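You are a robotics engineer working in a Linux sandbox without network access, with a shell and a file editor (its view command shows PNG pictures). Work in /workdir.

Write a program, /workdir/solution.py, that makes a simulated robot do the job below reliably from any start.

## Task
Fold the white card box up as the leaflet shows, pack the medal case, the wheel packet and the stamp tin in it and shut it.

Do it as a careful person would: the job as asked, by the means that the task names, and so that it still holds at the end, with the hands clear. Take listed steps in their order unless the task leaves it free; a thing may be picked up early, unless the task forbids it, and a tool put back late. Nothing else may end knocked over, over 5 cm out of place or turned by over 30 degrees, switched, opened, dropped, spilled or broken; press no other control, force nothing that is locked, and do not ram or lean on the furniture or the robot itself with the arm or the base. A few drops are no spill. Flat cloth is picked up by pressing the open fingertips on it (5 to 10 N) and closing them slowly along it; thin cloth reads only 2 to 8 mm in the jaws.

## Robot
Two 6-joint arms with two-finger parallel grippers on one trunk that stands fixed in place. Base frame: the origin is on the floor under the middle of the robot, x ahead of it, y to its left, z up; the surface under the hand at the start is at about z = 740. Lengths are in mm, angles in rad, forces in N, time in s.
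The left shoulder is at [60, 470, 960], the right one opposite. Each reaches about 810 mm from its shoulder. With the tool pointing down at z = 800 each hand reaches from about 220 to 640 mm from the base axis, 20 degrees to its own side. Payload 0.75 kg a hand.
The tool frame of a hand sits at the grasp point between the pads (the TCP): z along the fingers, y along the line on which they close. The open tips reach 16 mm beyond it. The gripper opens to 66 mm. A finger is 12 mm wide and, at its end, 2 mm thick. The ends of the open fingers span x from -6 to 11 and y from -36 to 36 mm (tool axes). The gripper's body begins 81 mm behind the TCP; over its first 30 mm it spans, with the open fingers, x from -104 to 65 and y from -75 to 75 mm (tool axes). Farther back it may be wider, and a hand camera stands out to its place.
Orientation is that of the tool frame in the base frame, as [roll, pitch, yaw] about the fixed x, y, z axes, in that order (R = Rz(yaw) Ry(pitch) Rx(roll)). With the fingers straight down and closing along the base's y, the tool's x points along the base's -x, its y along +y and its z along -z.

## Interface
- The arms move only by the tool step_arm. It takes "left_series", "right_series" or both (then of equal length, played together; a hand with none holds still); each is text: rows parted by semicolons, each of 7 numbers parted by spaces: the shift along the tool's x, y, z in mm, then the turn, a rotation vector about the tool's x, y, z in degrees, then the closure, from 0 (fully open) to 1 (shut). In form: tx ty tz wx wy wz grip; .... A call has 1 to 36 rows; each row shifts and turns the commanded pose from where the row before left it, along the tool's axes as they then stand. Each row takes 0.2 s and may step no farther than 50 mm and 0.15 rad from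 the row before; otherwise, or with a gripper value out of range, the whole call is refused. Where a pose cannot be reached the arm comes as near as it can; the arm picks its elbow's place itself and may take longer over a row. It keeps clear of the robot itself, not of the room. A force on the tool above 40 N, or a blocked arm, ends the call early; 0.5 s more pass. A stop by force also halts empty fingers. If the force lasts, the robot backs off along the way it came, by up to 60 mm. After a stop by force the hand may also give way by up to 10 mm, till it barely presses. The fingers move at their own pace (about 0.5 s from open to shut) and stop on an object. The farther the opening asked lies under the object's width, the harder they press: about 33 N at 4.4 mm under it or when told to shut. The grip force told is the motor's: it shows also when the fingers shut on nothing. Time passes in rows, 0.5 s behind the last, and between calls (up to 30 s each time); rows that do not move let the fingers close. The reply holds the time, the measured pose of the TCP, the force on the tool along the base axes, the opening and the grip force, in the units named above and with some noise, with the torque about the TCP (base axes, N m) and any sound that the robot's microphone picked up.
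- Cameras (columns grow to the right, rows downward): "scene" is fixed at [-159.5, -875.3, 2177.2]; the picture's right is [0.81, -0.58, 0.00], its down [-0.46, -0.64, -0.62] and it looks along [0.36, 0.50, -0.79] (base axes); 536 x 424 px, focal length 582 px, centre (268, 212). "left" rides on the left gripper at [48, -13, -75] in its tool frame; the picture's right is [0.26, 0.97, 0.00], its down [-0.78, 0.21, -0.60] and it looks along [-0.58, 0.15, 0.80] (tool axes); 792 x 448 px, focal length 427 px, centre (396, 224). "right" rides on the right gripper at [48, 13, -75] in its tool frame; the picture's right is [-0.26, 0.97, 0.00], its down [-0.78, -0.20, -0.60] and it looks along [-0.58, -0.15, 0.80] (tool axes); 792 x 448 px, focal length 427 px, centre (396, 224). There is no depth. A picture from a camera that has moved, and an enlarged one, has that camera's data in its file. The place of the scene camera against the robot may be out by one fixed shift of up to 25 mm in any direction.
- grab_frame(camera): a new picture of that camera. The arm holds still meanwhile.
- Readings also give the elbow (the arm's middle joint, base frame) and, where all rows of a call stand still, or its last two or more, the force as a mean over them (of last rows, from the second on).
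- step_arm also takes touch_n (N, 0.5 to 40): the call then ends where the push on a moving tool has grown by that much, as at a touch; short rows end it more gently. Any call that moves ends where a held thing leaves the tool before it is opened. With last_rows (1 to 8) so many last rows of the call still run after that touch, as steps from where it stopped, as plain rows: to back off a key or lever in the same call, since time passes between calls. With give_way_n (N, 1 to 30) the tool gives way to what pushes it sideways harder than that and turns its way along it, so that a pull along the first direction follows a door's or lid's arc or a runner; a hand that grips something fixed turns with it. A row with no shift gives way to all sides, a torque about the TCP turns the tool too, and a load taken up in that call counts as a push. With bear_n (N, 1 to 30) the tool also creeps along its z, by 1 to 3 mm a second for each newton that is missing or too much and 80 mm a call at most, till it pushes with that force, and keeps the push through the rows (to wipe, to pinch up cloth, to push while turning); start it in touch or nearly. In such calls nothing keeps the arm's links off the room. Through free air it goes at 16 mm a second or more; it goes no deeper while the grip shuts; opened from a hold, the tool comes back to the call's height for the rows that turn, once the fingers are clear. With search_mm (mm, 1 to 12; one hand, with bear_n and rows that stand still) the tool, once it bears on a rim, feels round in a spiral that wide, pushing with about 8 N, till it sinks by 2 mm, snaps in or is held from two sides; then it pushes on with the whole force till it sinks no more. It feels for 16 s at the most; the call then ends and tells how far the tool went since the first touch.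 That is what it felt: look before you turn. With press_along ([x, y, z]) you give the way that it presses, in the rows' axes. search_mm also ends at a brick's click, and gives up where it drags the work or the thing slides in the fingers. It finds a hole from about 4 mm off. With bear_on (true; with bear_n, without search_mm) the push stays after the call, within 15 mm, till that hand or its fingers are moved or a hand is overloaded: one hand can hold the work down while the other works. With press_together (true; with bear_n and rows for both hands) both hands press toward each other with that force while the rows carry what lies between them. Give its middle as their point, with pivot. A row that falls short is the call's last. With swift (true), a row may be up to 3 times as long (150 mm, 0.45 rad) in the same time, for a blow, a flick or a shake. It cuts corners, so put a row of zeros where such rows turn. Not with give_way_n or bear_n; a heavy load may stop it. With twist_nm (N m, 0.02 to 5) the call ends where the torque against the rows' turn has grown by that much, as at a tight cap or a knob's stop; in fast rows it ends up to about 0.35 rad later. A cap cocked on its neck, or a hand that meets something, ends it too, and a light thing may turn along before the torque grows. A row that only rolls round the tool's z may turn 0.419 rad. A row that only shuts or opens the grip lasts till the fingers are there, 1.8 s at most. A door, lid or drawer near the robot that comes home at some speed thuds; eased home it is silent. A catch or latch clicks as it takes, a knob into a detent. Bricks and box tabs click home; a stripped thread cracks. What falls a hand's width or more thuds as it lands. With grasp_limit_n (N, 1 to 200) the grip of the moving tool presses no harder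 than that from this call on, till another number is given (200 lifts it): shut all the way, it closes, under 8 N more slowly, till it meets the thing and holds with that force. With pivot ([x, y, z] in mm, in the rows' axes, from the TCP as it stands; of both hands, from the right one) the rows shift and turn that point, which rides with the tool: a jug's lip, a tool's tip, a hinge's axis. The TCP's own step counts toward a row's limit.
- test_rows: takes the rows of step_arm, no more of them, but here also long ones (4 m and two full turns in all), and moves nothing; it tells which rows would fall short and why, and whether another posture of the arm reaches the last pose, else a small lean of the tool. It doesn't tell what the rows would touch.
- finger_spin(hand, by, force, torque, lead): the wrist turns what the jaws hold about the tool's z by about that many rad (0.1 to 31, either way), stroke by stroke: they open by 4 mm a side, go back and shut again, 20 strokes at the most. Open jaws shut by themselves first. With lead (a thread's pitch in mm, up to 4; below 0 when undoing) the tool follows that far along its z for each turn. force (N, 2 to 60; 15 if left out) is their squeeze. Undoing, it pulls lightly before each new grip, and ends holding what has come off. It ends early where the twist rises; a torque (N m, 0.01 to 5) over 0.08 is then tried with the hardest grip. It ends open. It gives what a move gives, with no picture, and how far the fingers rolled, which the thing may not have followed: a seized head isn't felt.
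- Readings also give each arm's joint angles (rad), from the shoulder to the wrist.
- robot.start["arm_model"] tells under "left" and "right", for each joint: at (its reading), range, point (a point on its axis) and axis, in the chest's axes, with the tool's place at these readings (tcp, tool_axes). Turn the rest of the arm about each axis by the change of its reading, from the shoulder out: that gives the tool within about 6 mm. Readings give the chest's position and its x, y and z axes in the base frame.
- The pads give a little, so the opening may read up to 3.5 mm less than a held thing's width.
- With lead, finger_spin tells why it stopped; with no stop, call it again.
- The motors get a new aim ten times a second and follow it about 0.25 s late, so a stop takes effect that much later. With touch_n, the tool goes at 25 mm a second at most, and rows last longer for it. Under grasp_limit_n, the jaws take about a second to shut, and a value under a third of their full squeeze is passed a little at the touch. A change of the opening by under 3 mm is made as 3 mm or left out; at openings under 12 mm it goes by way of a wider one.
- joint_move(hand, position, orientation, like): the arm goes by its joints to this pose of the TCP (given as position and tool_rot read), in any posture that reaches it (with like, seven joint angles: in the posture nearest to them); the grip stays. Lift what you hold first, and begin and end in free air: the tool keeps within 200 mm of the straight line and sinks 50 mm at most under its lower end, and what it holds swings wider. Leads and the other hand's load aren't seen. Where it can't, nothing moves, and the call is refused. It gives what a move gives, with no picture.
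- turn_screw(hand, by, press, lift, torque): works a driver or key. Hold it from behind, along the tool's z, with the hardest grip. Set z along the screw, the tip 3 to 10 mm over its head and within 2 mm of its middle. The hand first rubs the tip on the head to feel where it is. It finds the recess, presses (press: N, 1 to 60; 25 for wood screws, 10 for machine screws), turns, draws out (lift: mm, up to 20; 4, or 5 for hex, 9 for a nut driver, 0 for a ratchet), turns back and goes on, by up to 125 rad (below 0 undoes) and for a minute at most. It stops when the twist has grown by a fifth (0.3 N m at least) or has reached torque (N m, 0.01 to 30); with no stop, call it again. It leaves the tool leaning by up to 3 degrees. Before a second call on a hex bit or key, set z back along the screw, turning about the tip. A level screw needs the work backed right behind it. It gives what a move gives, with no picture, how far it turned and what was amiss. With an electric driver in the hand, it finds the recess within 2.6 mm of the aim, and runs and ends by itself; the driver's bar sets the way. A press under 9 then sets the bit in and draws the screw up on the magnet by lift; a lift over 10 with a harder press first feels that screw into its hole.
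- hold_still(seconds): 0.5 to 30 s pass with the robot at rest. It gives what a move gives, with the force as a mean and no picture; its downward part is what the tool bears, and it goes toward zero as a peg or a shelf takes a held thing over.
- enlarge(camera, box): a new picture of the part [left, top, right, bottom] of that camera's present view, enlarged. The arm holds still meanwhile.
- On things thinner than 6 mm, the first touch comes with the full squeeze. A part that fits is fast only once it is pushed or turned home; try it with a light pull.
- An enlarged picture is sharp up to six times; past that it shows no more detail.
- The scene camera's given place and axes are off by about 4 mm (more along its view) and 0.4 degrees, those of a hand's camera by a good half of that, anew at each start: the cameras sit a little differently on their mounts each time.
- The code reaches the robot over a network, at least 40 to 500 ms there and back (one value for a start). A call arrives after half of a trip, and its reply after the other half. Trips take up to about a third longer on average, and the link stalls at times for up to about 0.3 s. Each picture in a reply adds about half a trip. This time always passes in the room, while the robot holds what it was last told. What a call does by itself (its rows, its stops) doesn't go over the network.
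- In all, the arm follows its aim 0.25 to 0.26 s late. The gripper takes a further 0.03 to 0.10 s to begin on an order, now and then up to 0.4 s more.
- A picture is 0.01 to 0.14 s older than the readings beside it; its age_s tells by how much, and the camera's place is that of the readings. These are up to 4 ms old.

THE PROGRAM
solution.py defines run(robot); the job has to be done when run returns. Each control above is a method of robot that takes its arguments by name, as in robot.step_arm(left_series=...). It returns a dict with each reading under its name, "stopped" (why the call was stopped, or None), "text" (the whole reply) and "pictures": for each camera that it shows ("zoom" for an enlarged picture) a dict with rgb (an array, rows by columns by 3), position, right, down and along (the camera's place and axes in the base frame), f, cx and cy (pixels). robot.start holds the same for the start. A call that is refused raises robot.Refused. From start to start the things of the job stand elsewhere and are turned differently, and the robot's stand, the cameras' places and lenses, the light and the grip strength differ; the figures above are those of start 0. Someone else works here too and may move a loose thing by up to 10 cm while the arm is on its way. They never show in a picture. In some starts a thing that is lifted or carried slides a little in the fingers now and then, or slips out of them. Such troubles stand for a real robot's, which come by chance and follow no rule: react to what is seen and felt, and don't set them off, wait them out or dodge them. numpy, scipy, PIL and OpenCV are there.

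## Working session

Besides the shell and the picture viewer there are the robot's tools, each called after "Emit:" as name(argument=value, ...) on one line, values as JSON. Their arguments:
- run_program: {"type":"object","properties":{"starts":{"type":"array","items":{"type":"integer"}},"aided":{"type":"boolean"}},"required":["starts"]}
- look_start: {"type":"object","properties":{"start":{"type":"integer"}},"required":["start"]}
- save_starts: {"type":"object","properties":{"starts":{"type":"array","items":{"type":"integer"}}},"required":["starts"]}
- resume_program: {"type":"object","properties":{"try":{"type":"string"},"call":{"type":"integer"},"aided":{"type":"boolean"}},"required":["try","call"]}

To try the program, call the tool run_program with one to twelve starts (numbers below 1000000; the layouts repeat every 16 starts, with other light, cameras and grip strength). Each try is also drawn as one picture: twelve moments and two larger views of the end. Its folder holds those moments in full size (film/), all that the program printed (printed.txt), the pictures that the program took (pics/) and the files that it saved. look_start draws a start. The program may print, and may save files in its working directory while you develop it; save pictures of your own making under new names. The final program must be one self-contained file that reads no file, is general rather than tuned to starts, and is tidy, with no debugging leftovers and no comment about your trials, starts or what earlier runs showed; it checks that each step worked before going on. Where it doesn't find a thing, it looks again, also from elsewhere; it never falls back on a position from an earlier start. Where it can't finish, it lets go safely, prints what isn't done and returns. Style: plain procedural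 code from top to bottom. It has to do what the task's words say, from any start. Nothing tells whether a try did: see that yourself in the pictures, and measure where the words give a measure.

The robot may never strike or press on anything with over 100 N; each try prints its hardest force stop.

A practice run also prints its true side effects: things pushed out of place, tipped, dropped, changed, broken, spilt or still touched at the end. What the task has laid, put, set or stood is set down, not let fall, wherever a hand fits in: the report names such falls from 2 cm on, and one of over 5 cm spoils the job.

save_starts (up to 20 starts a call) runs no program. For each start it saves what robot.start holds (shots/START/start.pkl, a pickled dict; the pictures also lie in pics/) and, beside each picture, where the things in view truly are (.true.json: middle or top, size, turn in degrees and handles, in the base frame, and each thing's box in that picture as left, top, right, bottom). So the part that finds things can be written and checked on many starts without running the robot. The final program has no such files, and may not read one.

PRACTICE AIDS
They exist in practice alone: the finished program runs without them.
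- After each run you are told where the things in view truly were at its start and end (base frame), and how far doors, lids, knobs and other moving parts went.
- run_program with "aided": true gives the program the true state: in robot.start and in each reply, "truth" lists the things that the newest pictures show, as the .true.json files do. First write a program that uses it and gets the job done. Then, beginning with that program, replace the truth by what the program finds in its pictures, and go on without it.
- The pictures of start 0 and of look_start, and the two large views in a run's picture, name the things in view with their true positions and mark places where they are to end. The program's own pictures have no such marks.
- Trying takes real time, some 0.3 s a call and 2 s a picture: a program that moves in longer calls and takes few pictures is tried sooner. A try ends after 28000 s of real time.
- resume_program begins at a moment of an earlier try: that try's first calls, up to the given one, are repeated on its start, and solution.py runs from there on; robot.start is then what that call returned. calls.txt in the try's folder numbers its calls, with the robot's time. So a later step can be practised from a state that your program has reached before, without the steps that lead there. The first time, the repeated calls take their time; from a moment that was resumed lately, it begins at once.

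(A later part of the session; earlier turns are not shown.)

```bash
cd /workdir/dev; cat a_base.py b_model.py d_motion.py
```

```text
import cv2
import numpy as np
from scipy.optimize import least_squares
from scipy.spatial.transform import Rotation

# ---------------------------------------------------------------- geometry and kinematics

HANDS = ('left', 'right')
SIDE = {'left': 1, 'right': -1}
TABLE = 740.0
TIP = 16.0                                  # the finger tips reach this far beyond the TCP
UPPER, FORE, WRIST = np.hypot(60, 300), 300.0, 200.0
LIMITS = np.array([[-3.0, 3.0], [-1.75, 1.18], [0.3, 3.05], [-2.95, 2.95], [-1.75, 2.1], [-2.9, 2.9]])
UP = np.array([0.0, 0.0, 1.0])

state = {}                                  # everything that is known about the robot and the room


class Trouble(Exception):
    """A step that could not be done."""


def vec(*values):
    return np.array(values, float)


def unit(v):
    return np.asarray(v, float) / np.linalg.norm(v)


def rot_x(a):
    c, s = np.cos(a), np.sin(a)
    return np.array([[1, 0, 0], [0, c, -s], [0, s, c]])


def rot_y(a):
    c, s = np.cos(a), np.sin(a)
    return np.array([[c, 0, s], [0, 1, 0], [-s, 0, c]])


def rot_z(a):
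    c, s = np.cos(a), np.sin(a)
    return np.array([[c, -s, 0], [s, c, 0], [0, 0, 1]])


def rot(v):
    return cv2.Rodrigues(np.asarray(v, float))[0]


def rot_vector(R):
    return Rotation.from_matrix(R).as_rotvec()


def wrap(a):
    return (a + np.pi) % (2 * np.pi) - np.pi


def axes(z, y):
    """Tool axes with the fingers along z, closing as nearly along y as they can."""
    z = unit(z)
    y = unit(y - z * np.dot(y, z))
    return np.column_stack([np.cross(y, z), y, z])


def shoulder(hand):
    return vec(60, 470 * SIDE[hand], 960)


def forward(hand, q):
    """TCP and tool axes for six joint angles."""
    s = SIDE[hand]
    R = rot_z(-s * q[0]) @ rot_y(q[1])
    p = shoulder(hand) + R @ vec(60, 0, 300)
    R = R @ rot_y(q[2] - np.pi / 2)
    p = p + FORE * R[:, 0]
    R = R @ rot_x(-s * q[3]) @ rot_y(q[4]) @ rot_x(-s * q[5])
    return p + WRIST * R[:, 0], R @ rot_y(np.pi / 2)


def inverse(hand, p, R, like=None, strict=True):
    """Joint angles for a pose of the TCP, or None where it is out of reach."""
    s = SIDE[hand]
    w = p - WRIST * R[:, 2] - shoulder(hand)
    d = np.linalg.norm(w)
    if strict and not 150 < d < UPPER + FORE:
        return None
    turn, lean = np.arctan2(w[1], w[0]), np.arctan2(np.hypot(w[0], w[1]), w[2])
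    upper = lean - np.arccos(np.clip((UPPER ** 2 + d * d - FORE ** 2) / (2 * UPPER * d), -1, 1))
    fore = lean + np.arccos(np.clip((FORE ** 2 + d * d - UPPER ** 2) / (2 * FORE * d), -1, 1))
    upper -= np.arctan2(60, 300)
    M = (rot_z(turn) @ rot_y(fore - np.pi / 2)).T @ R @ rot_y(-np.pi / 2)
    both = [vec(-s * turn, upper, fore - upper, -s * np.arctan2(k * M[1, 0], -k * M[2, 0]),
                k * np.arccos(np.clip(M[0, 0], -1, 1)), -s * np.arctan2(k * M[0, 1], k * M[0, 2])) for k in (1, -1)]
    q = both[0] if like is None else min(both, key=lambda q: np.abs(q - like)[3:5].sum())
    return q if not strict or np.all((q > LIMITS[:, 0]) & (q < LIMITS[:, 1])) else None


# ---------------------------------------------------------------- the card blank
# Box frame: origin on the table under the middle of the base, y toward the lid, z up.

CARD = 3.0


def mirrored(outline):
    return [(-x, y) for x, y in outline][::-1]


def symmetric(half):
    return half + mirrored(half)


SIDE_WALL = [(86.6, -78.2), (134.6, -78.2), (134.6, 78.2), (86.6, 78.2)]
FRONT_EAR = [(89.9, -138.6), (122.4, -138.6), (132.4, -118.8), (132.4, -78.2), (89.9, -78.2)]
BACK_EAR = [(89.9, 78.2), (132.4, 78.2), (132.4, 113.7), (122.4, 133.6), (89.9, 133.6)]
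WING = [(81.9, 136.4), (89.5, 137.5), (97.8, 142.8), (105.8, 151.6), (113.8, 163.8), (121.9, 179.8),
        (121.9, 260.6), (81.9, 276.4)]
SLOT = [(29.2, -77.8), (29.2, -73.2), (66.2, -73.2), (66.2, -77.8)]
# name: the panel it hangs on, a point on the crease, the crease's direction, the outline when flat
PANELS = {
    'base': (None, None, None, symmetric([(86.6, -81.5), (86.6, 81.7)])),
    'side+': ('base', (86.6, 0), (0, -1), SIDE_WALL),
    'side-': ('base', (-86.6, 0), (0, 1), mirrored(SIDE_WALL)),
    'front ear+': ('side+', (0, -78.2), (-1, 0), FRONT_EAR),
    'front ear-': ('side-', (0, -78.2), (-1, 0), mirrored(FRONT_EAR)),
    'back ear+': ('side+', (0, 78.2), (1, 0), BACK_EAR),
    'back ear-': ('side-', (0, 78.2), (1, 0), mirrored(BACK_EAR)),
    'front': ('base', (0, -81.5), (-1, 0), symmetric([(88, -129.5), (88, -88.5), (86.3, -81.5)])),
    'top': ('front', (0, -129.5), (-1, 0), symmetric([(83.6, -136.3), (83.6, -129.5)])),
    'inner': ('top', (0, -136.3), (-1, 0), symmetric([(29.6, -182.8), (32.2, -185.8), (63, -185.8), (65.3, -182.8),
                                                      (80.5, -182.8), (83.6, -143), (83.6, -136.3)])),
    'back': ('base', (0, 81.7), (1, 0), symmetric([(86.5, 81.7), (86.5, 129.7)])),
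    'lid': ('back', (0, 129.7), (1, 0), symmetric([(82.6, 129.7), (82.6, 282.8)])),
    'wing+': ('lid', (81.9, 0), (0, -1), WING),
    'wing-': ('lid', (-81.9, 0), (0, 1), mirrored(WING)),
    'flap': ('lid', (0, 282.8), (1, 0), symmetric([(77, 282.8), (65, 322.8)])),
}
NAMES = list(PANELS)


def panel_frames(folds):
    """Rotation and shift of each panel in the box frame, for fold angles in degrees."""
    frames = {}
    for name, (parent, point, direction, _) in PANELS.items():
        if parent is None:
            frames[name] = np.eye(3), vec(0, 0, CARD / 2)
            continue
        R, t = frames[parent]
        a, c = np.radians(folds.get(name, 0.0)), vec(*point, 0)
        Q = rot_x(a * direction[0]) if direction[0] else rot_y(a * direction[1])
        frames[name] = R @ Q, t + R @ (c - Q @ c)
    return frames


def within(outline, points):
    x, y = points[..., 0], points[..., 1]
    result = np.zeros(x.shape, bool)
    for (x0, y0), (x1, y1) in zip(outline, outline[1:] + outline[:1]):
        if y0 != y1:
            result ^= ((y0 > y) != (y1 > y)) & (x < (x1 - x0) * (y - y0) / (y1 - y0) + x0)
    return result


def edge_samples():
    """Points along all panel edges: panel, place, outward normal, whether cut, whether beside a slit."""
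    rows = []
    for index, name in enumerate(NAMES):
        for outline in [PANELS[name][3]] + ([SLOT, mirrored(SLOT)] if name == 'base' else []):
            for a, b in zip(np.array(outline), np.array(outline[1:] + outline[:1])):
                length = np.linalg.norm(b - a)
                d, count = (b - a) / length, int((length - 2) / 4)
                rows += [[index, *(a + d * (1 + (k + 0.5) / count * (length - 2))), 0, d[1], -d[0], 0]
                         for k in range(count)]
    rows = np.array(rows)
    place, normal = rows[:, 1:4], rows[:, 4:]
    joined = np.any([within(p[3], place + normal) for p in PANELS.values()], axis=0)
    slit = np.any([within(p[3], place + 6 * normal) for p in PANELS.values()], axis=0)
    cut = ~joined | within(SLOT, np.c_[np.abs((place + normal)[:, 0]), (place + normal)[:, 1]])
    return rows[:, 0].astype(int), place, normal, cut, slit


EDGE_PANEL, EDGE_PLACE, EDGE_NORMAL, EDGE_CUT, EDGE_SLIT = edge_samples()


def box_frame(box):
    """Rotation and origin of the box frame for a box at (x, y, yaw)."""
    return rot_z(box[2]), vec(box[0], box[1], TABLE)


# ---------------------------------------------------------------- moving

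# How far each joint comes to rest from its command, after moving up and after moving down.
LAG_RISING = np.radians([-0.08, 0.40, 0.03, -0.30, -0.17, -0.10])
LAG_FALLING = np.radians([0.08, 1.75, 0.80, 0.13, 0.18, 0.15])
STIFFNESS = vec(72, 265, 240, 70, 70, 20) * 1000      # of the joints, in N mm a radian
NO_PUSH = np.zeros(3)


def joints_now(hand):
    q = read_joints(hand)
    return q + joint_error(q, state['errors'][hand])


def pose_now(hand):
    return forward(hand, joints_now(hand))


def pose_aimed(hand):
    return forward(hand, state['aim'][hand])


def give(hand, q, push):
    """How far the joints give when the finger tips push with this force."""
    tips = [p + TIP * R[:, 2] for p, R in (forward(hand, q + d) for d in np.vstack([np.zeros(6), 1e-4 * np.eye(6)]))]
    return (np.array(tips[1:]) - tips[0]) / 1e-4 @ push / STIFFNESS


def closure(opening):
    return float(np.clip(1 - opening / 66.0, 0, 1))


def take_over(hand):
    """Carry on from where the hand is, its command being its reading."""
    state['command'][hand] = read_pose(hand)
    state['aim'][hand] = joints_now(hand)
    state['lag'][hand] = np.zeros(6)
    state['trim'][hand] = np.zeros(6)
    state['push'][hand] = NO_PUSH


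def anchor(hand):
    """Make the hand's command known, by ordering it to where it is."""
    take_over(hand)
    reply = state['reply']
    state['reply'] = state['robot'].joint_move(hand=hand, position=list(reply[hand + '_position']),
                                               orientation=list(reply[hand + '_tool_rot']),
                                               like=list(reply[hand + '_joint angles']))


def play(paths, **options):
    """Run paths of (true joint angles, opening, push), one entry a row; gives the reason of a stop, or None."""
    count = max(len(path) for path in paths.values())
    for first in range(0, count, 36):
        series, after = {}, {}
        for hand, path in paths.items():
            (p, R), aim, lag, rows = state['command'][hand], state['aim'][hand], state['lag'][hand], []
            for k in range(first, min(first + 36, count)):
                q, opening, push = path[min(k, len(path) - 1)]
                lag = np.clip(lag - 4 * (q - aim), LAG_RISING, LAG_FALLING) if np.any(q != aim) else lag
                off = joint_error(q, state['errors'][hand]) + lag + state['trim'][hand]
                p1, R1 = forward(hand, q - off + give(hand, q, push))
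                rows.append(np.r_[R.T @ (p1 - p), np.degrees(rot_vector(R.T @ R1)), closure(opening)])
                p, R, aim = p1, R1, q
            series[hand + '_series'] = '; '.join(' '.join('%.3f' % v for v in row) for row in rows)
            after[hand] = dict(command=(p, R), aim=aim, lag=lag, opening=opening, push=push)
        state['reply'] = state['robot'].step_arm(**series, **options)
        for hand in paths:
            for key, value in after[hand].items():
                state[key][hand] = value
        stopped = state['reply']['stopped']
        if stopped:
            for hand in paths:
                take_over(hand)
            return stopped
    return None


def straight_path(hand, poses, step=8.0, start=None):
    """Rows through poses (TCP, axes, opening, push) along straight lines, step mm a row."""
    q, opening, push = start or (state['aim'][hand], state['opening'][hand], state['push'][hand])
    path = []
    for p1, R1, opening1, push1 in poses:
        p0, R0 = forward(hand, q)
        turn = rot_vector(R0.T @ R1)
        count = int(np.ceil(max(np.linalg.norm(p1 - p0) / step, np.linalg.norm(turn) / min(0.11, step / 70),
                                np.linalg.norm(push1 - push) / 4, 0.5)))
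        for s in np.arange(1, count + 1) / count:
            q1 = inverse(hand, p0 + s * (p1 - p0), R0 @ rot(s * turn), like=q)
            if q1 is None or np.abs(q1 - q).max() > 0.6:
                raise Trouble('the %s hand cannot reach %s' % (hand, np.round(p1)))
            q = q1
            path.append((q, opening + s * (opening1 - opening), push + s * (push1 - push)))
        opening, push = opening1, push1
    return path


def swing_path(hand, goal, opening=None, start=None):
    """Rows that go to the joint angles goal, all joints together."""
    q, opening0, _ = start or (state['aim'][hand], state['opening'][hand], NO_PUSH)
    opening = opening0 if opening is None else opening
    for count in range(1, 200):
        qs = [q + (goal - q) * k / count for k in range(count + 1)]
        poses = [forward(hand, each) for each in qs]
        if all(np.linalg.norm(b[0] - a[0]) < 30 and np.trace(a[1].T @ b[1]) > 1 + 2 * np.cos(0.11)
               for a, b in zip(poses, poses[1:])):
            break
    return [(each, opening, NO_PUSH) for each in qs[1:]]


def move(hand, *poses, step=8.0, **options):
    return play({hand: straight_path(hand, poses, step)}, **options)


def trim(*hands):
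    """Allow from now on for how far these hands, which touch nothing, have come to rest from their aim."""
    for hand in hands:
        state['trim'][hand] = np.clip(state['trim'][hand] + joints_now(hand) - state['aim'][hand], -0.02, 0.02)


def park_joints(hand):
    return inverse(hand, vec(330, 450 * SIDE[hand], 1010), axes(-UP, vec(0, 1, 0)))


def begin(robot):
    state.update(robot=robot, reply=robot.start, command={}, aim={}, lag={}, trim={}, opening={}, push={},
                 errors={'scene': np.zeros(6), 'left': np.zeros(15), 'right': np.zeros(15)})
    for hand in HANDS:
        state['opening'][hand] = 66.0
        anchor(hand)


# ---------------------------------------------------------------- finding the blank and calibrating on it


def camera_pose(hand, target, distance, heading, tilt, roll):
    """Tool pose that aims the hand's camera at target; the fingers lean by tilt toward heading."""
    R = rot_z(heading) @ rot_y(-tilt) @ rot_z(roll) @ axes(-UP, vec(0, 1, 0))
    s = SIDE[hand]
    return target - R @ (distance * vec(-0.58, 0.15 * s, 0.80) + vec(48, -13 * s, -75)), R


def zoomed_scene(centre, radius):
    """An enlarged scene picture of the space round centre."""
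    view = state['scene']
    corners = centre + radius * np.array([[x, y, z] for x in (-1, 1) for y in (-1, 1) for z in (0, 0.3)])
    uv = project(view_camera(view), corners)
    height, width = view['rgb'].shape[:2]
    low, high = np.maximum(uv.min(0), 0), np.minimum(uv.max(0), [width, height])
    return take_view('scene', [int(v) for v in (*low, *high)])


def calibrate():
    play({hand: swing_path(hand, park_joints(hand)) for hand in HANDS})
    state['scene'] = take_view('scene')
    state['box'], score = search_blank(state['scene'])
    print('blank', state['box'], score)
    R, origin = box_frame(state['box'])
    ties = [match_flat(zoomed_scene(origin + R @ vec(0, 68, 0), 230), state['box'], 0.008)]
    ties = [t for t in ties if t]
    rng = np.random.default_rng(0)
    for hand in HANDS:
        taken = []
        for _ in range(7):
            R, origin = box_frame(state['box'])
            options = []
            for _ in range(400):
                target = origin + R @ vec(rng.uniform(-40, 40), rng.uniform(-60, 200), 0)
                p, T = camera_pose(hand, target, rng.uniform(260, 400), rng.uniform(-np.pi, np.pi),
                                   rng.uniform(0, 0.8), rng.uniform(-np.pi, np.pi))
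                q = inverse(hand, p, T)
                if q is not None and 0.35 < q[4] and abs(q[3]) < 1.2 and abs(q[5]) < 2.3 and p[2] > 880 \
                        and 270 < p[0] < 470 and SIDE[hand] * p[1] > -150 and (T @ vec(-0.58, 0, 0.8))[2] < -0.72:
                    options.append(q)
            reference = taken or [park_joints(hand)]
            spread = [min(np.linalg.norm((q - o) * [2, 2, 2, 1.5, 1.5, 0.7]) for o in reference) for q in options]
            goal = options[int(np.argmax(spread) if taken else np.argmin(spread))]
            taken.append(goal)
            play({hand: swing_path(hand, goal)})
            state['reply'] = state['robot'].hold_still(seconds=0.5)
            known = sum(t['name'] == hand for t in ties)
            tie = match_flat(take_view(hand), state['box'], 0.16 if known < 2 else 0.06)
            if tie:
                ties.append(tie)
                print(hand, len(tie['uv']), np.round(adjust(ties), 2))
                state['aim'] = {each: joints_now(each) for each in HANDS}
            else:
                print(hand, 'no match')
        play({hand: swing_path(hand, park_joints(hand))})
    state['ties'] = ties
    print('box', state['box'][:2], np.degrees(state['box'][2]))
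    for k, e in state['errors'].items():
        print(k, e[:3], np.degrees(e[3:]))
```

```bash
cd /workdir/dev; cat c_vision.py e_box.py
```

```text
# ---------------------------------------------------------------- cameras


def project(camera, points):
    place, R, f, cx, cy = camera
    d = (points - place) @ R
    depth = np.maximum(d[..., 2], 1.0)
    return np.stack([cx - 0.5 + f * d[..., 0] / depth, cy - 0.5 + f * d[..., 1] / depth], -1)


def sample(image, uv):
    return cv2.remap(image, uv[..., 0].astype('f4'), uv[..., 1].astype('f4'), cv2.INTER_LINEAR)


def read_pose(hand):
    reply = state['reply']
    return (vec(*reply[hand + '_position']), Rotation.from_euler('xyz', reply[hand + '_tool_rot']).as_matrix())


def read_joints(hand):
    coarse = np.delete(state['reply'][hand + '_joint angles'], 2)
    return inverse(hand, *read_pose(hand), like=coarse, strict=False)


def take_view(name, window=None):
    """A new picture, with what is needed to work out where it was taken from."""
    robot = state['robot']
    if window is None:
        picture = robot.grab_frame(camera=name)['pictures'][name]
    else:
        picture = robot.enlarge(camera=name, box=window)['pictures']['zoom']
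    rgb = cv2.GaussianBlur(picture['rgb'].astype('f4'), (0, 0), 0.8)
    R = Rotation.from_matrix(np.column_stack([picture['right'], picture['down'], picture['along']])).as_matrix()
    view = {'name': name, 'rgb': rgb, 'lens': (picture['f'], picture['cx'], picture['cy']),
            'place': vec(*picture['position']), 'axes': R}
    if name in HANDS:
        p, T = read_pose(name)
        view.update(joints=read_joints(name), place=T.T @ (view['place'] - p), axes=T.T @ R)
    bright = cv2.morphologyEx(rgb.max(2), cv2.MORPH_CLOSE, np.ones((9, 9)))
    view['clear'] = cv2.erode((bright > 0.42 * np.percentile(bright, 85)).astype('f4'), np.ones((3, 3)))
    return view


def joint_error(q, errors):
    """What to add to the joint readings: a fixed offset each, and a sag that grows with the load of the arm's weight."""
    wrist = 0.6 * np.sin(q[1] + q[2] + q[4] * np.cos(q[3]))
    elbow = 3.3 * np.sin(q[1] + q[2]) + wrist
    top = 5.5 * np.sin(q[1] + 0.2) + elbow
    return errors[6:12] + vec(0, errors[12] * (top - 7), errors[13] * (elbow - 3), 0, errors[14] * wrist, 0)


def view_camera(view, errors=None):
    """The camera of a view, corrected by the errors of its mount and of the arm's joint readings."""
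    errors = state['errors'][view['name']] if errors is None else errors
    place, R = view['place'] + errors[:3], rot(errors[3:6]) @ view['axes']
    if view['name'] in HANDS:
        p, T = forward(view['name'], view['joints'] + joint_error(view['joints'], errors))
        place, R = p + T @ place, T @ R
    return (place, R) + view['lens']


def whiteness(view):
    """+1 on white card, -1 on the wooden table, 0 where the robot hides both."""
    rgb, clear = view['rgb'], view['clear']
    ratio = (rgb[..., 2] + 5) / (rgb[..., 0] + 5)
    seen = ratio[(clear > 0) & (ratio < 1.25)]
    limit = np.clip(np.mean(np.percentile(seen, [8, 92])), 0.55, 0.75) if seen.size else 0.65
    return np.clip((ratio - limit) * 8, -1, 1).astype('f4') * clear


def table_grid(step):
    y, x = np.meshgrid(np.arange(-760, 760, step), np.arange(60, 860, step))
    return np.stack([x, y, np.full(x.shape, TABLE + CARD)], -1).astype(float)


def search_blank(view):
    """Best match of the flat blank's outline anywhere on the table: (x, y, yaw) and its score."""
    step, half = 4.0, 76
    grid = table_grid(step)
    image = np.pad(sample(whiteness(view), project(view_camera(view), grid)), half)
    best, middle = (-1.0, None), vec(0, 68, 0)
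    for yaw in np.radians(np.arange(0, 360, 3)):
        shape = np.zeros((2 * half + 1, 2 * half + 1), 'u1')
        for panel in PANELS.values():
            corners = (np.pad(panel[3], ((0, 0), (0, 1))) - middle) @ rot_z(yaw).T
            cv2.fillPoly(shape, [np.round((corners[:, 1::-1] / step + half) * 16).astype('i4')], 1, shift=4)
        ring = np.ones((7, 7), 'u1')
        template = 2.0 * shape - cv2.dilate(shape, ring) - 0.85 * cv2.erode(shape, ring)
        score = cv2.matchTemplate(image, template.astype('f4'), cv2.TM_CCORR) / np.abs(template).sum()
        at = np.unravel_index(score.argmax(), score.shape)
        if score[at] > best[0]:
            best = score[at], vec(*(grid[at] - rot_z(yaw) @ middle)[:2], wrap(yaw))
    return best[1], best[0]


def match_edges(view, camera, points, outward, along, reach):
    """Look across each edge point for the step from card to something darker."""
    uv = project(camera, points)
    t = project(camera, points + along) - uv
    n = np.c_[t[:, 1], -t[:, 0]] / (np.linalg.norm(t, axis=1)[:, None] + 1e-9)
    n *= np.sign(((project(camera, points + outward) - uv) * n).sum(1))[:, None]
    s = np.arange(-reach - 2, reach + 2.1, 0.5)
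    lines = uv[:, None] + s[:, None] * n[:, None]
    blue, clear = sample(view['rgb'][..., 2], lines), sample(view['clear'], lines) > 0.99
    fall = (blue[:, :-2] - blue[:, 2:]) * clear[:, :-2] * clear[:, 2:]
    k, i = np.clip(fall.argmax(1), 1, fall.shape[1] - 2), np.arange(len(uv))
    a, b, c = fall[i, k - 1], fall[i, k], fall[i, k + 1]
    offset = s[k + 1] + 0.5 * np.clip(0.5 * (a - c) / (a - 2 * b + c - 1e-6), -1, 1)
    found = (b > 6) & (a > 0) & (c > 0) & (np.abs(offset) < reach + 0.5)
    return uv + offset[:, None] * n, n, found


def match_flat(view, box, swing):
    """Tie the flat blank's outline to a view whose aim may be off by swing (rad); None if that fails."""
    R, origin = box_frame(box)
    local = EDGE_PLACE[EDGE_CUT] + CARD * UP
    points, outward, open_edge = local @ R.T + origin, EDGE_NORMAL[EDGE_CUT] @ R.T, ~EDGE_SLIT[EDGE_CUT]
    place, A, *lens = view_camera(view)
    white = cv2.GaussianBlur(whiteness(view), (0, 0), 2.5)
    tilts = np.arange(-swing, swing + 1e-6, 5 / lens[0])
    best = (-1e9, None)
    for roll in np.arange(-round(swing / 0.04), round(swing / 0.04) + 1) * 0.04:
        turns = np.array([A @ vec(a, b, roll) for a in tilts for b in tilts])
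        aims = Rotation.from_rotvec(turns).as_matrix() @ A
        score = sum(sign * sample(white, project((place, aims, *lens), (points - 4 * sign * outward)[open_edge])).sum(1)
                    for sign in (1, -1))
        if score.max() > best[0]:
            best = score.max(), turns[score.argmax()]

    def camera(x):
        return (place + x[:3], rot(x[3:] / 200) @ A, *lens)

    x = np.r_[0, 0, 0, best[1] * 200]
    for reach in (20, 14, 10, 6, 4, 3, 3):
        uv, n, found = match_edges(view, camera(x), points, outward, np.cross(UP, outward), reach)
        found &= open_edge | (reach < 8)
        if found.sum() < 60:
            return None
        fit = least_squares(lambda x: np.r_[((project(camera(x), points[found]) - uv[found]) * n[found]).sum(1),
                                            0.02 * x[:3]], x, loss='cauchy', f_scale=max(0.5, reach / 6))
        x = fit.x
    good = np.flatnonzero(found)[np.abs(fit.fun[:-3]) < 1.2]
    if len(good) < max(60, 0.85 * found.sum()):
        return None
    tie = {key: view[key] for key in view if key not in ('rgb', 'clear')}
    tie.update(points=local[good], uv=uv[good], normals=n[good])
    return tie


ERROR_SPREAD = np.r_[2.5, 2.5, 2.5, np.radians([0.2, 0.2, 0.2, 1.0, 0.3, 0.4, 1.5, 1.5, 4.0, 0.1, 0.1, 0.3])]
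SCENE_SPREAD = np.r_[15, 15, 15, np.radians([0.5, 0.5, 0.5])]


def adjust(ties):
    """Solve for the blank's place and the errors of all cameras and joints; gives each tie's misfit in pixels."""
    scale = np.r_[50, 50, 0.2, SCENE_SPREAD, ERROR_SPREAD, ERROR_SPREAD]

    def unpack(x):
        x = x * scale
        return state['box'] + x[:3], {'scene': x[3:9], 'left': x[9:24], 'right': x[24:]}

    def misfits(x):
        box, errors = unpack(x)
        R, origin = box_frame(box)
        return [((project(view_camera(t, errors[t['name']]), t['points'] @ R.T + origin) - t['uv'])
                 * t['normals']).sum(1) for t in ties]

    x = np.r_[0, 0, 0, state['errors']['scene'], state['errors']['left'], state['errors']['right']] / scale
    fit = least_squares(lambda x: np.concatenate([m * np.sqrt(40 / len(m)) for m in misfits(x)] + [x]), x,
                        loss='soft_l1')
    result = [np.sqrt(np.mean(m ** 2)) for m in misfits(fit.x)]
    state['box'], state['errors'] = unpack(fit.x)
    return result


# ---------------------------------------------------------------- choosing postures that reach and keep clear

X, Y = vec(1, 0, 0), vec(0, 1, 0)
# The hand as balls (x, y, z, radius) in the tool frame; a finger's y counts from its pad.
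PALM = np.array([[x, y, -83, 21] for x in (-21, 21) for y in (-59, -20, 20, 59)]
                + [[46, 0, -80, 24], [-62, 0, -113, 27], [-88, 0, -113, 27],
                   [0, 0, -125, 44], [0, 0, -165, 38], [0, 0, -200, 42]], float)
FINGER = np.array([[x, y, z, y] for xs, y, z in (((-3, 7), 6, -2), ((-7, 8), 8.5, -14), ((-9, 9), 11, -28),
                                                   ((-8, 8), 14, -46)) for x in xs], float)
PLATFORM = np.array([[-400, -600, 783], [175, 600, 833]], float)
GOODS = {'wheel packet': (95, 40, 20), 'stamp tin': (75, 46, 18), 'medal case': (54, 54, 20)}


def lean(degrees, heading):
    """The way the fingers point when they lean from straight down toward the level direction heading."""
    a = np.radians(degrees)
    return np.sin(a) * heading - np.cos(a) * UP


def level(degrees):
    return vec(np.cos(np.radians(degrees)), np.sin(np.radians(degrees)), 0)


def at(tip, T, opening=0.0, push=NO_PUSH):
    """Pose with the middle between the finger tips at tip and tool axes T, all in the box frame."""
    R, origin = box_frame(state['box'])
    return origin + R @ (tip - TIP * T[:, 2]), R @ T, opening, R @ push


def pad_at(point, T, facing, opening, push=NO_PUSH):
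    """Pose with the lowest corner of the pad that looks along facing at point."""
    corner = 3.5 - 5.5 * np.clip(T[2, 0] / 0.05, -1, 1)
    return at(point + np.sign(facing @ T[:, 1]) * opening / 2 * T[:, 1] - corner * T[:, 0], T, opening, push)


def balls(hand, q, opening):
    """The arm from the elbow on as balls (x, y, z, radius) in the base frame; the fingers come last."""
    p, R = forward(hand, q)
    finger = FINGER + [0, opening / 2, 0, 0]
    local = np.vstack([PALM, finger, finger * [1, -1, 1, 1]])
    elbow = shoulder(hand) + rot_z(-SIDE[hand] * q[0]) @ rot_y(q[1]) @ vec(60, 0, 300)
    arm = np.linspace(elbow, p - WRIST * R[:, 2], 6)[:-1]
    return np.vstack([np.c_[arm, np.full(5, 42.0)], np.c_[p + local[:, :3] @ R.T, local[:, 3]]])


def block_gap(points, low, high):
    """Distance of points from a block."""
    return np.linalg.norm(np.maximum(np.maximum(low - points, points - high), 0), axis=-1)


def card_blocks(folds):
    """Each panel as a block in the base frame: its axes, its origin and two opposite corners."""
    R, origin = box_frame(state['box'])
    return {name: (R @ Q, origin + R @ t, np.r_[np.min(PANELS[name][3], 0), -CARD / 2],
                   np.r_[np.max(PANELS[name][3], 0), CARD / 2]) for name, (Q, t) in panel_frames(folds).items()}


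def room_blocks():
    """The leaflet and the goods that lie about, as blocks."""
    blocks = [(rot_z(place[2]), vec(*place[:2], TABLE), -vec(*GOODS[name][:2], 0) / 2, vec(*GOODS[name]) / [2, 2, 1])
              for name, place in state['goods'].items()]
    return blocks + state['leaflet']


def tightness(body, card, other=None):
    """How many mm are lacking for the balls of an arm to be well clear of everything."""
    points, radii, solid = body[:, :3], body[:, 3], len(body) - 2 * len(FINGER)
    lack = [24 - np.min(block_gap(points, *PLATFORM) - radii), 12 - np.min((points[:, 2] - radii)[:solid] - TABLE)]
    for Q, t, low, high in card:
        gap = block_gap((points - t) @ Q, low, high) - radii
        lack += [8 - gap[:solid].min(), -2 - gap[solid:].min()]
    for Q, t, low, high in room_blocks():
        lack.append((12 if high[2] > 50 else 4) - np.min(block_gap((points - t) @ Q, low, high) - radii))
    if other is not None:
        lack.append(22 - np.min(np.linalg.norm(points[:, None] - other[:, :3], axis=2) - radii[:, None] - other[:, 3]))
    return max(0.0, *lack)


def strain(q):
    """A cost for joints near their ends, an arm at full stretch and a wrist that is nearly straight."""
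    margin = np.minimum(q - LIMITS[:, 0], LIMITS[:, 1] - q).min()
    return 60 * max(0, 0.25 - margin) + 30 * max(0, 0.85 - q[2]) + 60 * max(0, 0.4 - q[4]) \
        + 4 * max(0, abs(q[3]) - 1.3) + 0.3 * abs(q[5])


def judge(hand, steps, other=None, bound=np.inf):
    """Cost of a series of (pose, blocks of card) for a hand, and the balls that it sweeps."""
    cost, swept, q = 0.0, [], None
    for (p, R, opening, _), card in steps:
        before, q = q, inverse(hand, p, R, like=q)
        if q is None or (before is not None and np.abs(q - before).max() > 2.0):
            return np.inf, None
        swept.append(balls(hand, q, opening))
        cost = max(cost, strain(q) + 2 * tightness(swept[-1], card, other))
        if cost >= bound:
            return np.inf, None
    return cost, np.vstack(swept)


def choose(hand, options, steps_of, other=None):
    """The best of the options (price, option): its cost, the option and the balls that it sweeps."""
    best = (np.inf, None, None)
    for price, option in sorted(options, key=lambda each: each[0]):
        if price >= best[0]:
            break
        cost, swept = judge(hand, steps_of(option), other, best[0] - price)
        if price + cost < best[0]:
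            best = price + cost, option, swept
    return best


def other_hand(hand):
    return HANDS[1 - HANDS.index(hand)]


def standing(folds, but=()):
    """Blocks of the panels that stand off the table."""
    frames = panel_frames(folds)
    return [block for name, block in card_blocks(folds).items()
            if name not in but and (frames[name][0][2, 2] < 0.99 or frames[name][1][2] > 12 + CARD)]


def hold_pose(grip, height=CARD, push=NO_PUSH):
    spot, T = grip
    return at(spot + height * UP - (3.5 - 5.5 * np.clip(T[2, 0] / 0.05, -1, 1)) * T[:, 0], T, 56.0, push)


def hold_options(spots):
    return [(price + 0.04 * tilt, (spot, axes(lean(tilt, level(heading)), roll * level(heading + 90))))
            for price, spot in spots for tilt in (10, 25, 40) for heading in range(0, 360, 30) for roll in (1, -1)]


def choose_hold(hand, spots, card, other):
    """How a hand can press the card to the table with both finger tips; spots are (price, place)."""
    return choose(hand, hold_options(spots), lambda grip: [(hold_pose(grip), card), (hold_pose(grip, 70), card)], other)


def both(step=3.0, **poses):
    """Move both hands at once, each through its own poses."""
    return play({hand: straight_path(hand, each, step) for hand, each in poses.items()})


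def carried(pose, box, push=NO_PUSH):
    """A pose as it would be if the box took the hand along to the place box."""
    (R0, origin0), (R1, origin1) = box_frame(state['box']), box_frame(box)
    return origin1 + R1 @ R0.T @ (pose[0] - origin0), R1 @ R0.T @ pose[1], pose[2], pose[3] + push


def slide(goal, spots):
    """Press on the card with one hand and slide it to the place goal."""
    start, card = state['box'], standing(state['folds'])
    way = np.r_[(goal - start)[:2], wrap(goal[2] - start[2])]
    plans = [(*choose(hand, hold_options(spots), lambda grip: [
        (hold_pose(grip, 70), card), (hold_pose(grip), card), (carried(hold_pose(grip), start + way / 2), []),
        (carried(hold_pose(grip), goal), []), (carried(hold_pose(grip, 70), goal), [])]), hand) for hand in HANDS]
    cost, grip, _, hand = min(plans, key=lambda plan: plan[0])
    print('slide', hand, cost, grip[0], grip[1][:, 2])
    go(hand, hold_pose(grip, 90))
    move(hand, hold_pose(grip, 10))
    trim(hand)
    move(hand, hold_pose(grip), hold_pose(grip, CARD, -9 * UP), step=3)
    (p0, R0), pressed = pose_now(hand), hold_pose(grip, CARD, -9 * UP)
    drag = 4 * np.r_[way[:2], 0] / max(10, np.linalg.norm(way[:2]))
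    move(hand, *[carried(pressed, start + way * s, drag) for s in np.linspace(0.1, 1, 10)], step=6)
    p1, R1 = pose_now(hand)
    turn = rot_vector(R1 @ R0.T)[2]
    tips0, tips1 = p0 + TIP * R0[:, 2], p1 + TIP * R1[:, 2]
    state['box'] = np.r_[(tips1 + rot_z(turn) @ (box_frame(start)[1] - tips0))[:2], wrap(start[2] + turn)]
    move(hand, hold_pose(grip, CARD, -4 * UP), hold_pose(grip), hold_pose(grip, 90))
```

```bash
cd /workdir/dev; cat f_fold.py dbg.py mk.sh dry.py sheet.py; n=$(wc -l < L.py); echo; echo ---- 038; grep -n "^def run" ../runs/038_start15/solution.py; sed -n '/^def run/,$p' ../runs/038_start15/solution.py; echo ---- 039;  sed -n '/^def run/,$p' ../runs/039_start15/solution.py
```

```text
# ---------------------------------------------------------------- folding


def crease(name):
    """A flat panel's crease: a point on it, the way across the panel, the way along it, and the panel's length."""
    _, point, direction, outline = PANELS[name]
    along = vec(*direction, 0)
    across = np.cross(UP, along)
    return vec(*point, CARD / 2), across, along, np.max((np.array(outline) - point) @ across[:2])


def outside(name, degrees, radius, shift):
    """A point on the outer face of a panel that hangs on a flat one, and the way in which the face moves there."""
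    point, across, along, _ = crease(name)
    a = np.radians(degrees)
    radial, inward = np.cos(a) * across + np.sin(a) * UP, np.cos(a) * UP - np.sin(a) * across
    return point + shift * along + radius * radial - CARD / 2 * inward, radial, inward


def plan_raise(name, shifts, spots, folds, tilt=6):
    """The hands and their postures for raising a panel by its edge while the other hand holds the card down."""
    point, across, along, length = crease(name)
    stages = [(a, standing({**folds, name: a}, but=[name])) for a in (0, 50, 95, 140)]
    best = (np.inf,)
    for hand in HANDS:
        for price, shift in shifts:
            Q = rot(np.radians(tilt) * np.cross(UP, across))
            options = [(price + 0.08 * abs(side), axes(Q @ lean(side, along), roll * Q @ across))
                       for side in range(-45, 46, 9) for roll in (1, -1)]
            cost, T, swept = choose(hand, options, lambda T: [
                (pad_at(outside(name, a, length, shift)[0] + 2 * UP, T, -across, 30.0), card) for a, card in stages])
            if cost < best[0]:
                aligned = [(0.2 * max(0, abs((spot - point) @ along - shift) - 15), spot) for spot in spots]
                extra, grip, _ = choose_hold(other_hand(hand), aligned, standing({**folds, name: 140}), swept)
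                best = min(best, (cost + extra, hand, shift, T, grip), key=lambda each: each[0])
    return best


# Points on the edges of the shut fingers, from the middle of their tips.
SHUT = np.array([[np.interp(d, (0, 18, 42, 60), x), side * np.interp(d, (0, 18, 42, 60), (2, 12, 22, 28)), -d]
                 for x in ((-2, -9, -20, -22), (9, 13, 20, 22)) for side in (-1, 1) for d in range(0, 61, 3)])


def poke(folds, name, spot, T, face=-1):
    """Where the shut finger tips are when they touch a panel at spot, on its outer (-1) or inner face.

    Gives the place of the tips, the way into the face and the point of the panel that is really touched."""
    Q, t = panel_frames(folds)[name]
    fingers = vec(*spot, 0) + SHUT @ T.T @ Q
    depth = np.where(within(PANELS[name][3], fingers), -face * fingers[:, 2], -np.inf)
    return Q @ vec(*spot, face * (CARD / 2 + depth.max())) + t, -face * Q[:, 2], fingers[depth.argmax(), :2]


def plan_push(name, angles, targets, spots, folds, face=-1):
    """The hands and their postures for pushing a panel through these angles with shut finger tips."""
    stages = [({**folds, name: a}, standing({**folds, name: a}, but=[name])) for a in angles]
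    best = (np.inf,)
    for hand in HANDS:
        for target in targets:
            options = []
            for tilt, heading, turn in np.ndindex(3, 12, 8):
                T = axes(lean(15 + 14 * tilt, level(30 * heading)), level(45 * turn))
                pokes = [poke(each, name, target, T, face) for each, _ in stages]
                astray = [np.linalg.norm(touched - target) for _, _, touched in pokes]
                options.append((0.3 * max(astray) + 0.3 * astray[-1] + tilt, (T, pokes)))
            cost, choice, swept = choose(hand, options, lambda option: [
                (at(tip, option[0]), card) for (tip, _, _), (_, card) in zip(option[1], stages)])
            if cost < best[0]:
                T, pokes = choice
                point, inward, _ = pokes[len(pokes) // 2]
                aligned = [(0.1 * max(0, abs(np.cross(inward, spot - point)[2]) - 15), spot) for spot in spots]
                card = standing(stages[0][0]) + standing(stages[-1][0])
                extra, grip, _ = choose_hold(other_hand(hand), aligned, card, swept)
                best = min(best, (cost + extra, hand, target, T, grip), key=lambda each: each[0])
    return best


import pickle, base64, time
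np.set_printoptions(precision=2, suppress=True, linewidth=200)
SHORT={'left side':'side-','right side':'side+','left front ear':'front ear-','right front ear':'front ear+','left back ear':'back ear-','right back ear':'back ear+','front wall':'front','wall top':'top','inner wall':'inner','back wall':'back','lid':'lid','left lid wing':'wing-','right lid wing':'wing+','lid flap':'flap'}
_calls=[0]
def truth():
    f={};b=None
    for t in state['reply'].get('truth',[]):
        if t['name']=='white card box': b=t
        elif 'now' in t: f[SHORT[t['name'][15:]]]=t['now']
    state.setdefault('seen',{}).update(f)
    return b,f
def say(tag,*hands):
    b,f=truth(); r=state['reply']; s='[%s] t=%.0f '%(tag,r['clock'])
    R,o=box_frame(state['box'])
    for h in hands:
        p,T=pose_now(h); pa,_=pose_aimed(h)
        s+='%s tip %s err %s F %s op %.0f sq %.0f| '%(h[0],np.round(R.T@(p+TIP*T[:,2]-o),1),np.round(R.T@(p-pa),1),np.round(R.T@r[h+'_ft_force']),r[h+'_opening'],r[h+'_finger_force'])
    if b: s+='box %s %s tilt %s '%([int(v) for v in b['centre']],int(b['yaw']),b['tilt'])
    s+=' '.join('%s=%d'%(k,round(v)) for k,v in sorted(f.items()) if abs(v)>=1)
    for l in r['text'].split('\n'):
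        if 'sound' in l or 'heard' in l or 'click' in l: s+=' SOUND '+l
    if r['stopped']: s+=' STOP '+r['stopped']
    print(s)
def save(tag):
    d={k:v for k,v in state.items() if k not in('robot','reply')}
    if 'scene' in d: d['scene']={k:(v if k not in('rgb','clear') else np.zeros(v.shape[:2],bool)) for k,v in d['scene'].items()}
    d['clock']=state['reply']['clock']
    pickle.dump(d,open('state_%s.pkl'%tag,'wb')); print('saved',tag,state['reply']['clock'])
def load(robot):
    import zlib
    state.update(pickle.loads(zlib.decompress(base64.b64decode(STATE)))); state['robot']=robot; state['reply']=robot.start; state.setdefault('push',{h:NO_PUSH for h in HANDS}); state.setdefault('goods',{}); state.setdefault('trim',{h:np.zeros(6) for h in HANDS}); state.setdefault('folds',{}); state.setdefault('leaflet',[(rot_z(0.127)@rot_y(0.26),vec(615,-35,740),vec(0,-200,0),vec(30,200,300))])
    if 'left_position' not in robot.start: state['reply']=robot.hold_still(seconds=0.5)
def go(hand,pose,**o):
    q=inverse(hand,pose[0],pose[1]); assert q is not None,('unreachable',hand,pose[0])
    return play({hand:swing_path(hand,q,pose[2])},**o)
def snap(radius=170,c=(0,0,0)):
    R,o=box_frame(state['box']); return zoomed_scene(o+R@vec(*c),radius)
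def still(t=0.5): state['reply']=state['robot'].hold_still(seconds=t)
def angles(tag,*h):
    if 'truth' in state['reply']: pass
    r=state['robot'].grab_frame(camera='scene'); still(); say(tag,*h)
LOG=[]
_play=play
def play(paths,**o):
    s=_play(paths,**o); r=state['reply']
    if s: print('  !stop t=%.0f'%r['clock'],s,[(h[0],boxF(h)) for h in paths])
    for l in r['text'].split('\n'):
        if any(w in l for w in('short','body','sound','heard','click')): print('  !t=%.0f'%r['clock'],l[:200])
    if not s:
        for h in paths:
            q=read_joints(h); LOG.append((h,q,inverse(h,*state['command'][h],like=q,strict=False),vec(*r[h+'_ft_force']),vec(*r[h+'_ft_torque'])))
    return s
def savelog(): pickle.dump(LOG,open('log.pkl','wb'))
def tipb(h,finger=0):
    R,o=box_frame(state['box']); p,T=pose_now(h); return R.T@(p+TIP*T[:,2]+finger*state['reply'][h+'_opening']/2*T[:,1]-o)
def tpoint(name,x,y):
    Q,t=panel_frames(truth()[1])[name]; return Q@vec(x,y,-1.5)+t
def boxF(h): return np.round(rot_z(-state['box'][2])@state['reply'][h+'_ft_force']).astype(int)
def true_box():
    b,f=truth(); return np.array(b['centre'][:2]),b['yaw']

def cheat():
    """take box pose and folds from the truth"""
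    play({h:swing_path(h,park_joints(h)) for h in HANDS}); r=state['robot'].grab_frame(camera='scene'); state['reply']['truth']=r['truth']
    b,f=truth(); state['folds']={**state['folds'],**state['seen'],**f}; state['seen']={}
    for t in state['reply']['truth']:
        n=SHORT.get(t['name'][15:],'')
        if 'ear' in n and 'side'+n[-1] not in f and abs(t['now'])<20: print('  (side%s~%.0f)'%(n[-1],np.degrees(np.arcsin(min(1,(t['centre'][2]-741.5)/24.5)))),end='')
    if b is not None:
        new=vec(*b['centre'][:2],np.radians(b['yaw']))
        lid=[t for t in state['reply']['truth'] if t['name']=='white card box lid']
        if lid and abs(state['folds'].get('back',0))<45:
            d=vec(*lid[0]['centre'][:2])-new[:2]; new[2]=wrap(np.arctan2(d[1],d[0])-np.pi/2)
        new=new+vec(1.3,-5.4,-0.010)
        if np.abs((new-state['box'])*[1,1,200]).max()>1.3: state['box']=new
    print('  box',np.round(state['box'][:2]),round(np.degrees(state['box'][2])),' '.join('%s=%.0f'%kv for kv in sorted(state['folds'].items()) if abs(kv[1])>.9))
def err(h):
    R,o=box_frame(state['box']); p,T=pose_now(h); pa,Ta=pose_aimed(h); return np.round(R.T@(p+TIP*T[:,2]-pa-TIP*Ta[:,2]),1)
#!/bin/bash
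# usage: mk.sh EXP.py [run_dir_prefix state_tag]
cd /workdir/dev; cat a_base.py b_model.py c_vision.py d_motion.py $(ls e_*.py f_*.py g_*.py 2>/dev/null) dbg.py > L.py
cp L.py ../solution.py
if [ -n "$2" ]; then python3 - "$2" "$3" >> ../solution.py <<'P'
import sys,glob,base64,zlib,pickle
d=glob.glob('/workdir/runs/'+sys.argv[1]+'*')[0]; b=open(d+'/state_%s.pkl'%sys.argv[2],'rb').read()
print('STATE=%r'%base64.b64encode(zlib.compress(b)).decode())
t=pickle.loads(b)['clock']
c=[l.split() for l in open(d+'/calls.txt')]; c=[l for l in c if len(l)>3 and l[3] in('step_arm','hold_still','joint_move')]
m=min(c,key=lambda l:abs(float(l[1])-t)); print('resume',d.split('/')[-1],m,t,file=sys.stderr)
P
fi
cat "$1" >> ../solution.py; python3 -m py_compile ../solution.py
import sys,runpy,numpy as np,io,contextlib
from scipy.spatial.transform import Rotation as Ro
g=runpy.run_path('/workdir/solution.py'); G=g['run'].__globals__; state=G['state']
class Fake:
    class Refused(Exception): pass
    def __init__(s): s.start={}; s.t=0; s.pose=None
    def rep(s):
        if s.pose is None: s.pose={h:[state['command'][h][0].copy(),state['command'][h][1].copy(),state['opening'][h]] for h in('left','right')}
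        r={'clock':s.t,'stopped':None,'text':'','truth':[{'name':'white card box','centre':[*state['box'][:2],0],'yaw':np.degrees(state['box'][2]),'tilt':0}]}
        for h,(p,R,o) in s.pose.items():
            q=G['inverse'](h,p,R,like=state['aim'][h],strict=False)
            r.update({h+'_position':list(p),h+'_tool_rot':list(Ro.from_matrix(R).as_euler('xyz')),h+'_ft_force':np.zeros(3),h+'_ft_torque':np.zeros(3),h+'_opening':o,h+'_finger_force':0,h+'_joint angles':list(np.insert(q,2,0))})
        return r
    def hold_still(s,seconds): s.t+=seconds; return s.rep()
    def step_arm(s,**k):
        s.rep()
        for h in('left','right'):
            if h+'_series' in k:
                rows=np.array([[float(v) for v in r.split()] for r in k[h+'_series'].split(';')])
                assert len(rows)<=36 and np.linalg.norm(rows[:,:3],axis=1).max()<=50 and np.radians(np.linalg.norm(rows[:,3:6],axis=1)).max()<=.15,'refused'
                for r in rows:
                    p,R,_=s.pose[h]; s.pose[h]=[p+R@r[:3],R@G['rot'](np.radians(r[3:6])),66*(1-r[6])]
        s.t+=.2*len(rows)+.5
        return s.rep()
    def grab_frame(s,camera,box=None):
        p={'rgb':np.zeros((20,20,3),'u1'),'position':[0,0,2000],'right':[1,0,0],'down':[0,-1,0],'along':[0,0,-1],'f':500,'cx':10,'cy':10}
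        return {'pictures':{camera:p,'zoom':p},'truth':[]}
    enlarge=grab_frame
import os; os.chdir('/tmp')
out=io.StringIO()
try:
    with contextlib.redirect_stdout(out): g['run'](Fake())
    print('dry ok', state['reply']['clock'])
except Exception as e:
    import traceback; print(out.getvalue()[-400:]); print(''.join(traceback.format_exc().splitlines(True)[-9:]))
if len(sys.argv)>1: print(out.getvalue())
import sys,glob
from PIL import Image, ImageDraw
# usage: sheet.py RUNPREFIX pattern [cols] [width] [indices]
d=sorted(glob.glob('/workdir/runs/'+sys.argv[1]+'*'))[0]
fs=sorted(glob.glob(d+'/pics/*'+sys.argv[2]+'*.png'))
cols=int(sys.argv[3]) if len(sys.argv)>3 else 2; w=int(sys.argv[4]) if len(sys.argv)>4 else 600
if len(sys.argv)>5: fs=eval('fs['+sys.argv[5]+']') if ':' in sys.argv[5] else [fs[int(i)] for i in sys.argv[5].split(',')]
ims=[Image.open(f).convert('RGB') for f in fs]; ims=[i.resize((w,int(i.height*w/i.width)),Image.LANCZOS) for i in ims]
h=max(i.height for i in ims); S=Image.new('RGB',(cols*w,h*((len(ims)+cols-1)//cols)))
for k,i in enumerate(ims):
    ImageDraw.Draw(i).text((4,4),fs[k].split('/')[-1],fill=(255,255,0)); S.paste(i,(k%cols*w,k//cols*h))
S.save('/workdir/pics/s.png'); print(len(ims),S.size)

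---- 038
887:def run(robot):
def run(robot):
    load(robot); P,H='right','left'; n=-Y; c=vec(0,-81.5,1.5); L=49.5
    W=('front','top','inner'); E=('side+','side-','front ear+','front ear-')
    def tool(t): return axes(lean(t,Y),Y)
    def out(a,r):
        a=np.radians(a); rad,i=np.cos(a)*n+np.sin(a)*UP,np.cos(a)*UP-np.sin(a)*n; return c+r*rad-1.5*i,rad,i
    def low(y,z,t,op,fy=0,fz=0): return pad_at(vec(0,y,z),tool(t),Y,op,vec(0,fy,fz))
    def arc(a,r,f,t): p,rad,i=out(a,r); return pad_at(p,tool(45),Y,66,-f*rad+t*i)
    grip=(vec(0,60,0),axes(lean(40,-Y),X)); 
    if np.abs(at(0*X,grip[1])[1]-pose_aimed(H)[1]).max()>.1: grip=(grip[0],axes(lean(40,-Y),-X))
    hold=lambda z=3,f=0,fx=0: hold_pose(grip,z,fx*n-f*UP); Hf=16
    move(P,low(-160,110,6,66)); move(P,low(-175,70,45,66)); move(P,low(-142,30,45,66),low(-142,8,45,66)); trim(P)
    move(P,low(-142,1.4,45,66),low(-142,1.4,45,66,0,-8),step=3); o='dn %s'%err(P)
    both(3,**{H:[hold(3,Hf,6)],P:[low(-131,1.4,45,66,12,-6)]}); o+=' in %s %s'%(err(P),ff(*W))
    move(P,low(-131,1.4,45,66,12,0),step=3); o+=' %s'%ff(*W)
    for a in(10,20,30): move(P,arc(a,L,12-a/5,4),step=3); o+=' %d:%s'%(a,ff(*W))
    print(o); o=''; snap(110,(0,-60,0))
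    for a,r in((35,42),(50,40),(65,40),(80,40),(92,41)): move(P,arc(a,r,0,6),step=3); o+=' %d:%s,%s %s'%(a,ff(*W),ff(*E),err(P))
    print(o); save('a'); snap(110,(0,-60,0)); take_view(P)
    for z,t,op,fz in((43,45,48,0),(42,25,44,-2),(38,10,40,-4),(30,4,36,-5),(24,0,30,-4),(20,-3,18,-2),(20,-3,4,0)):
        move(P,low(-82,z,t,op,4 if op>25 else 1,fz),step=3); print(z,t,op,ff(*W),ff(*E),err(P),state['reply'][P+'_opening'],state['reply'][P+'_finger_force'])
    snap(110,(0,-60,0))
    still(1); print(ff(*W)); move(P,low(-90,20,-3,24),low(-90,90,-3,24)); print(ff(*W),ff(*E),true_box()); snap(110,(0,-60,0)); save('b')
---- 039
def run(robot):
    load(robot); P,H='right','left'
    W=('front','top','inner'); E=('side+','side-','front ear+','front ear-')
    def tool(t): return axes(lean(t,Y),Y)
    def low(y,z,t,op,fy=0,fz=0): return pad_at(vec(0,y,z),tool(t),Y,op,vec(0,fy,fz))
    def tuck(psi,f,r=40):
        a=np.radians(psi); y,z=-74.7+r*np.cos(a)+1.5*np.sin(a),49.5-r*np.sin(a)+1.5*np.cos(a)
        t=np.radians(np.interp(psi,(-30,0,30,70),(38,18,5,-3))); op=(y+83)/np.cos(t)
        return low(-83,z-op*np.sin(t),np.degrees(t),op,np.interp(psi,(0,60),(5,1)),-f)
    move(P,low(-82,44,45,66,5),tuck(-30,0),tuck(-15,2),tuck(0,4),step=3); print(ff(*W),ff(*E),err(P))
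    for psi in(12,24,36,48,60,72):
        f=5
        for k in range(4):
            move(P,tuck(psi,f),step=3); e=err(P); print(psi,f,ff(*W),ff(*E),e,state['reply'][P+'_opening'],state['reply'][P+'_finger_force'],boxF(P))
            if e[2]<5: break
            f+=5
    move(P,low(-83,10,-3,14,0,-2),low(-83,10,-3,2),step=3); still(1); print(ff(*W),ff(*E),err(P),state['reply'][P+'_opening'],state['reply']['text'][-300:])
    move(P,low(-90,10,-3,24),low(-90,90,-3,24)); print(ff(*W),ff(*E),true_box()); snap(110,(0,-60,0)); save('b')
```

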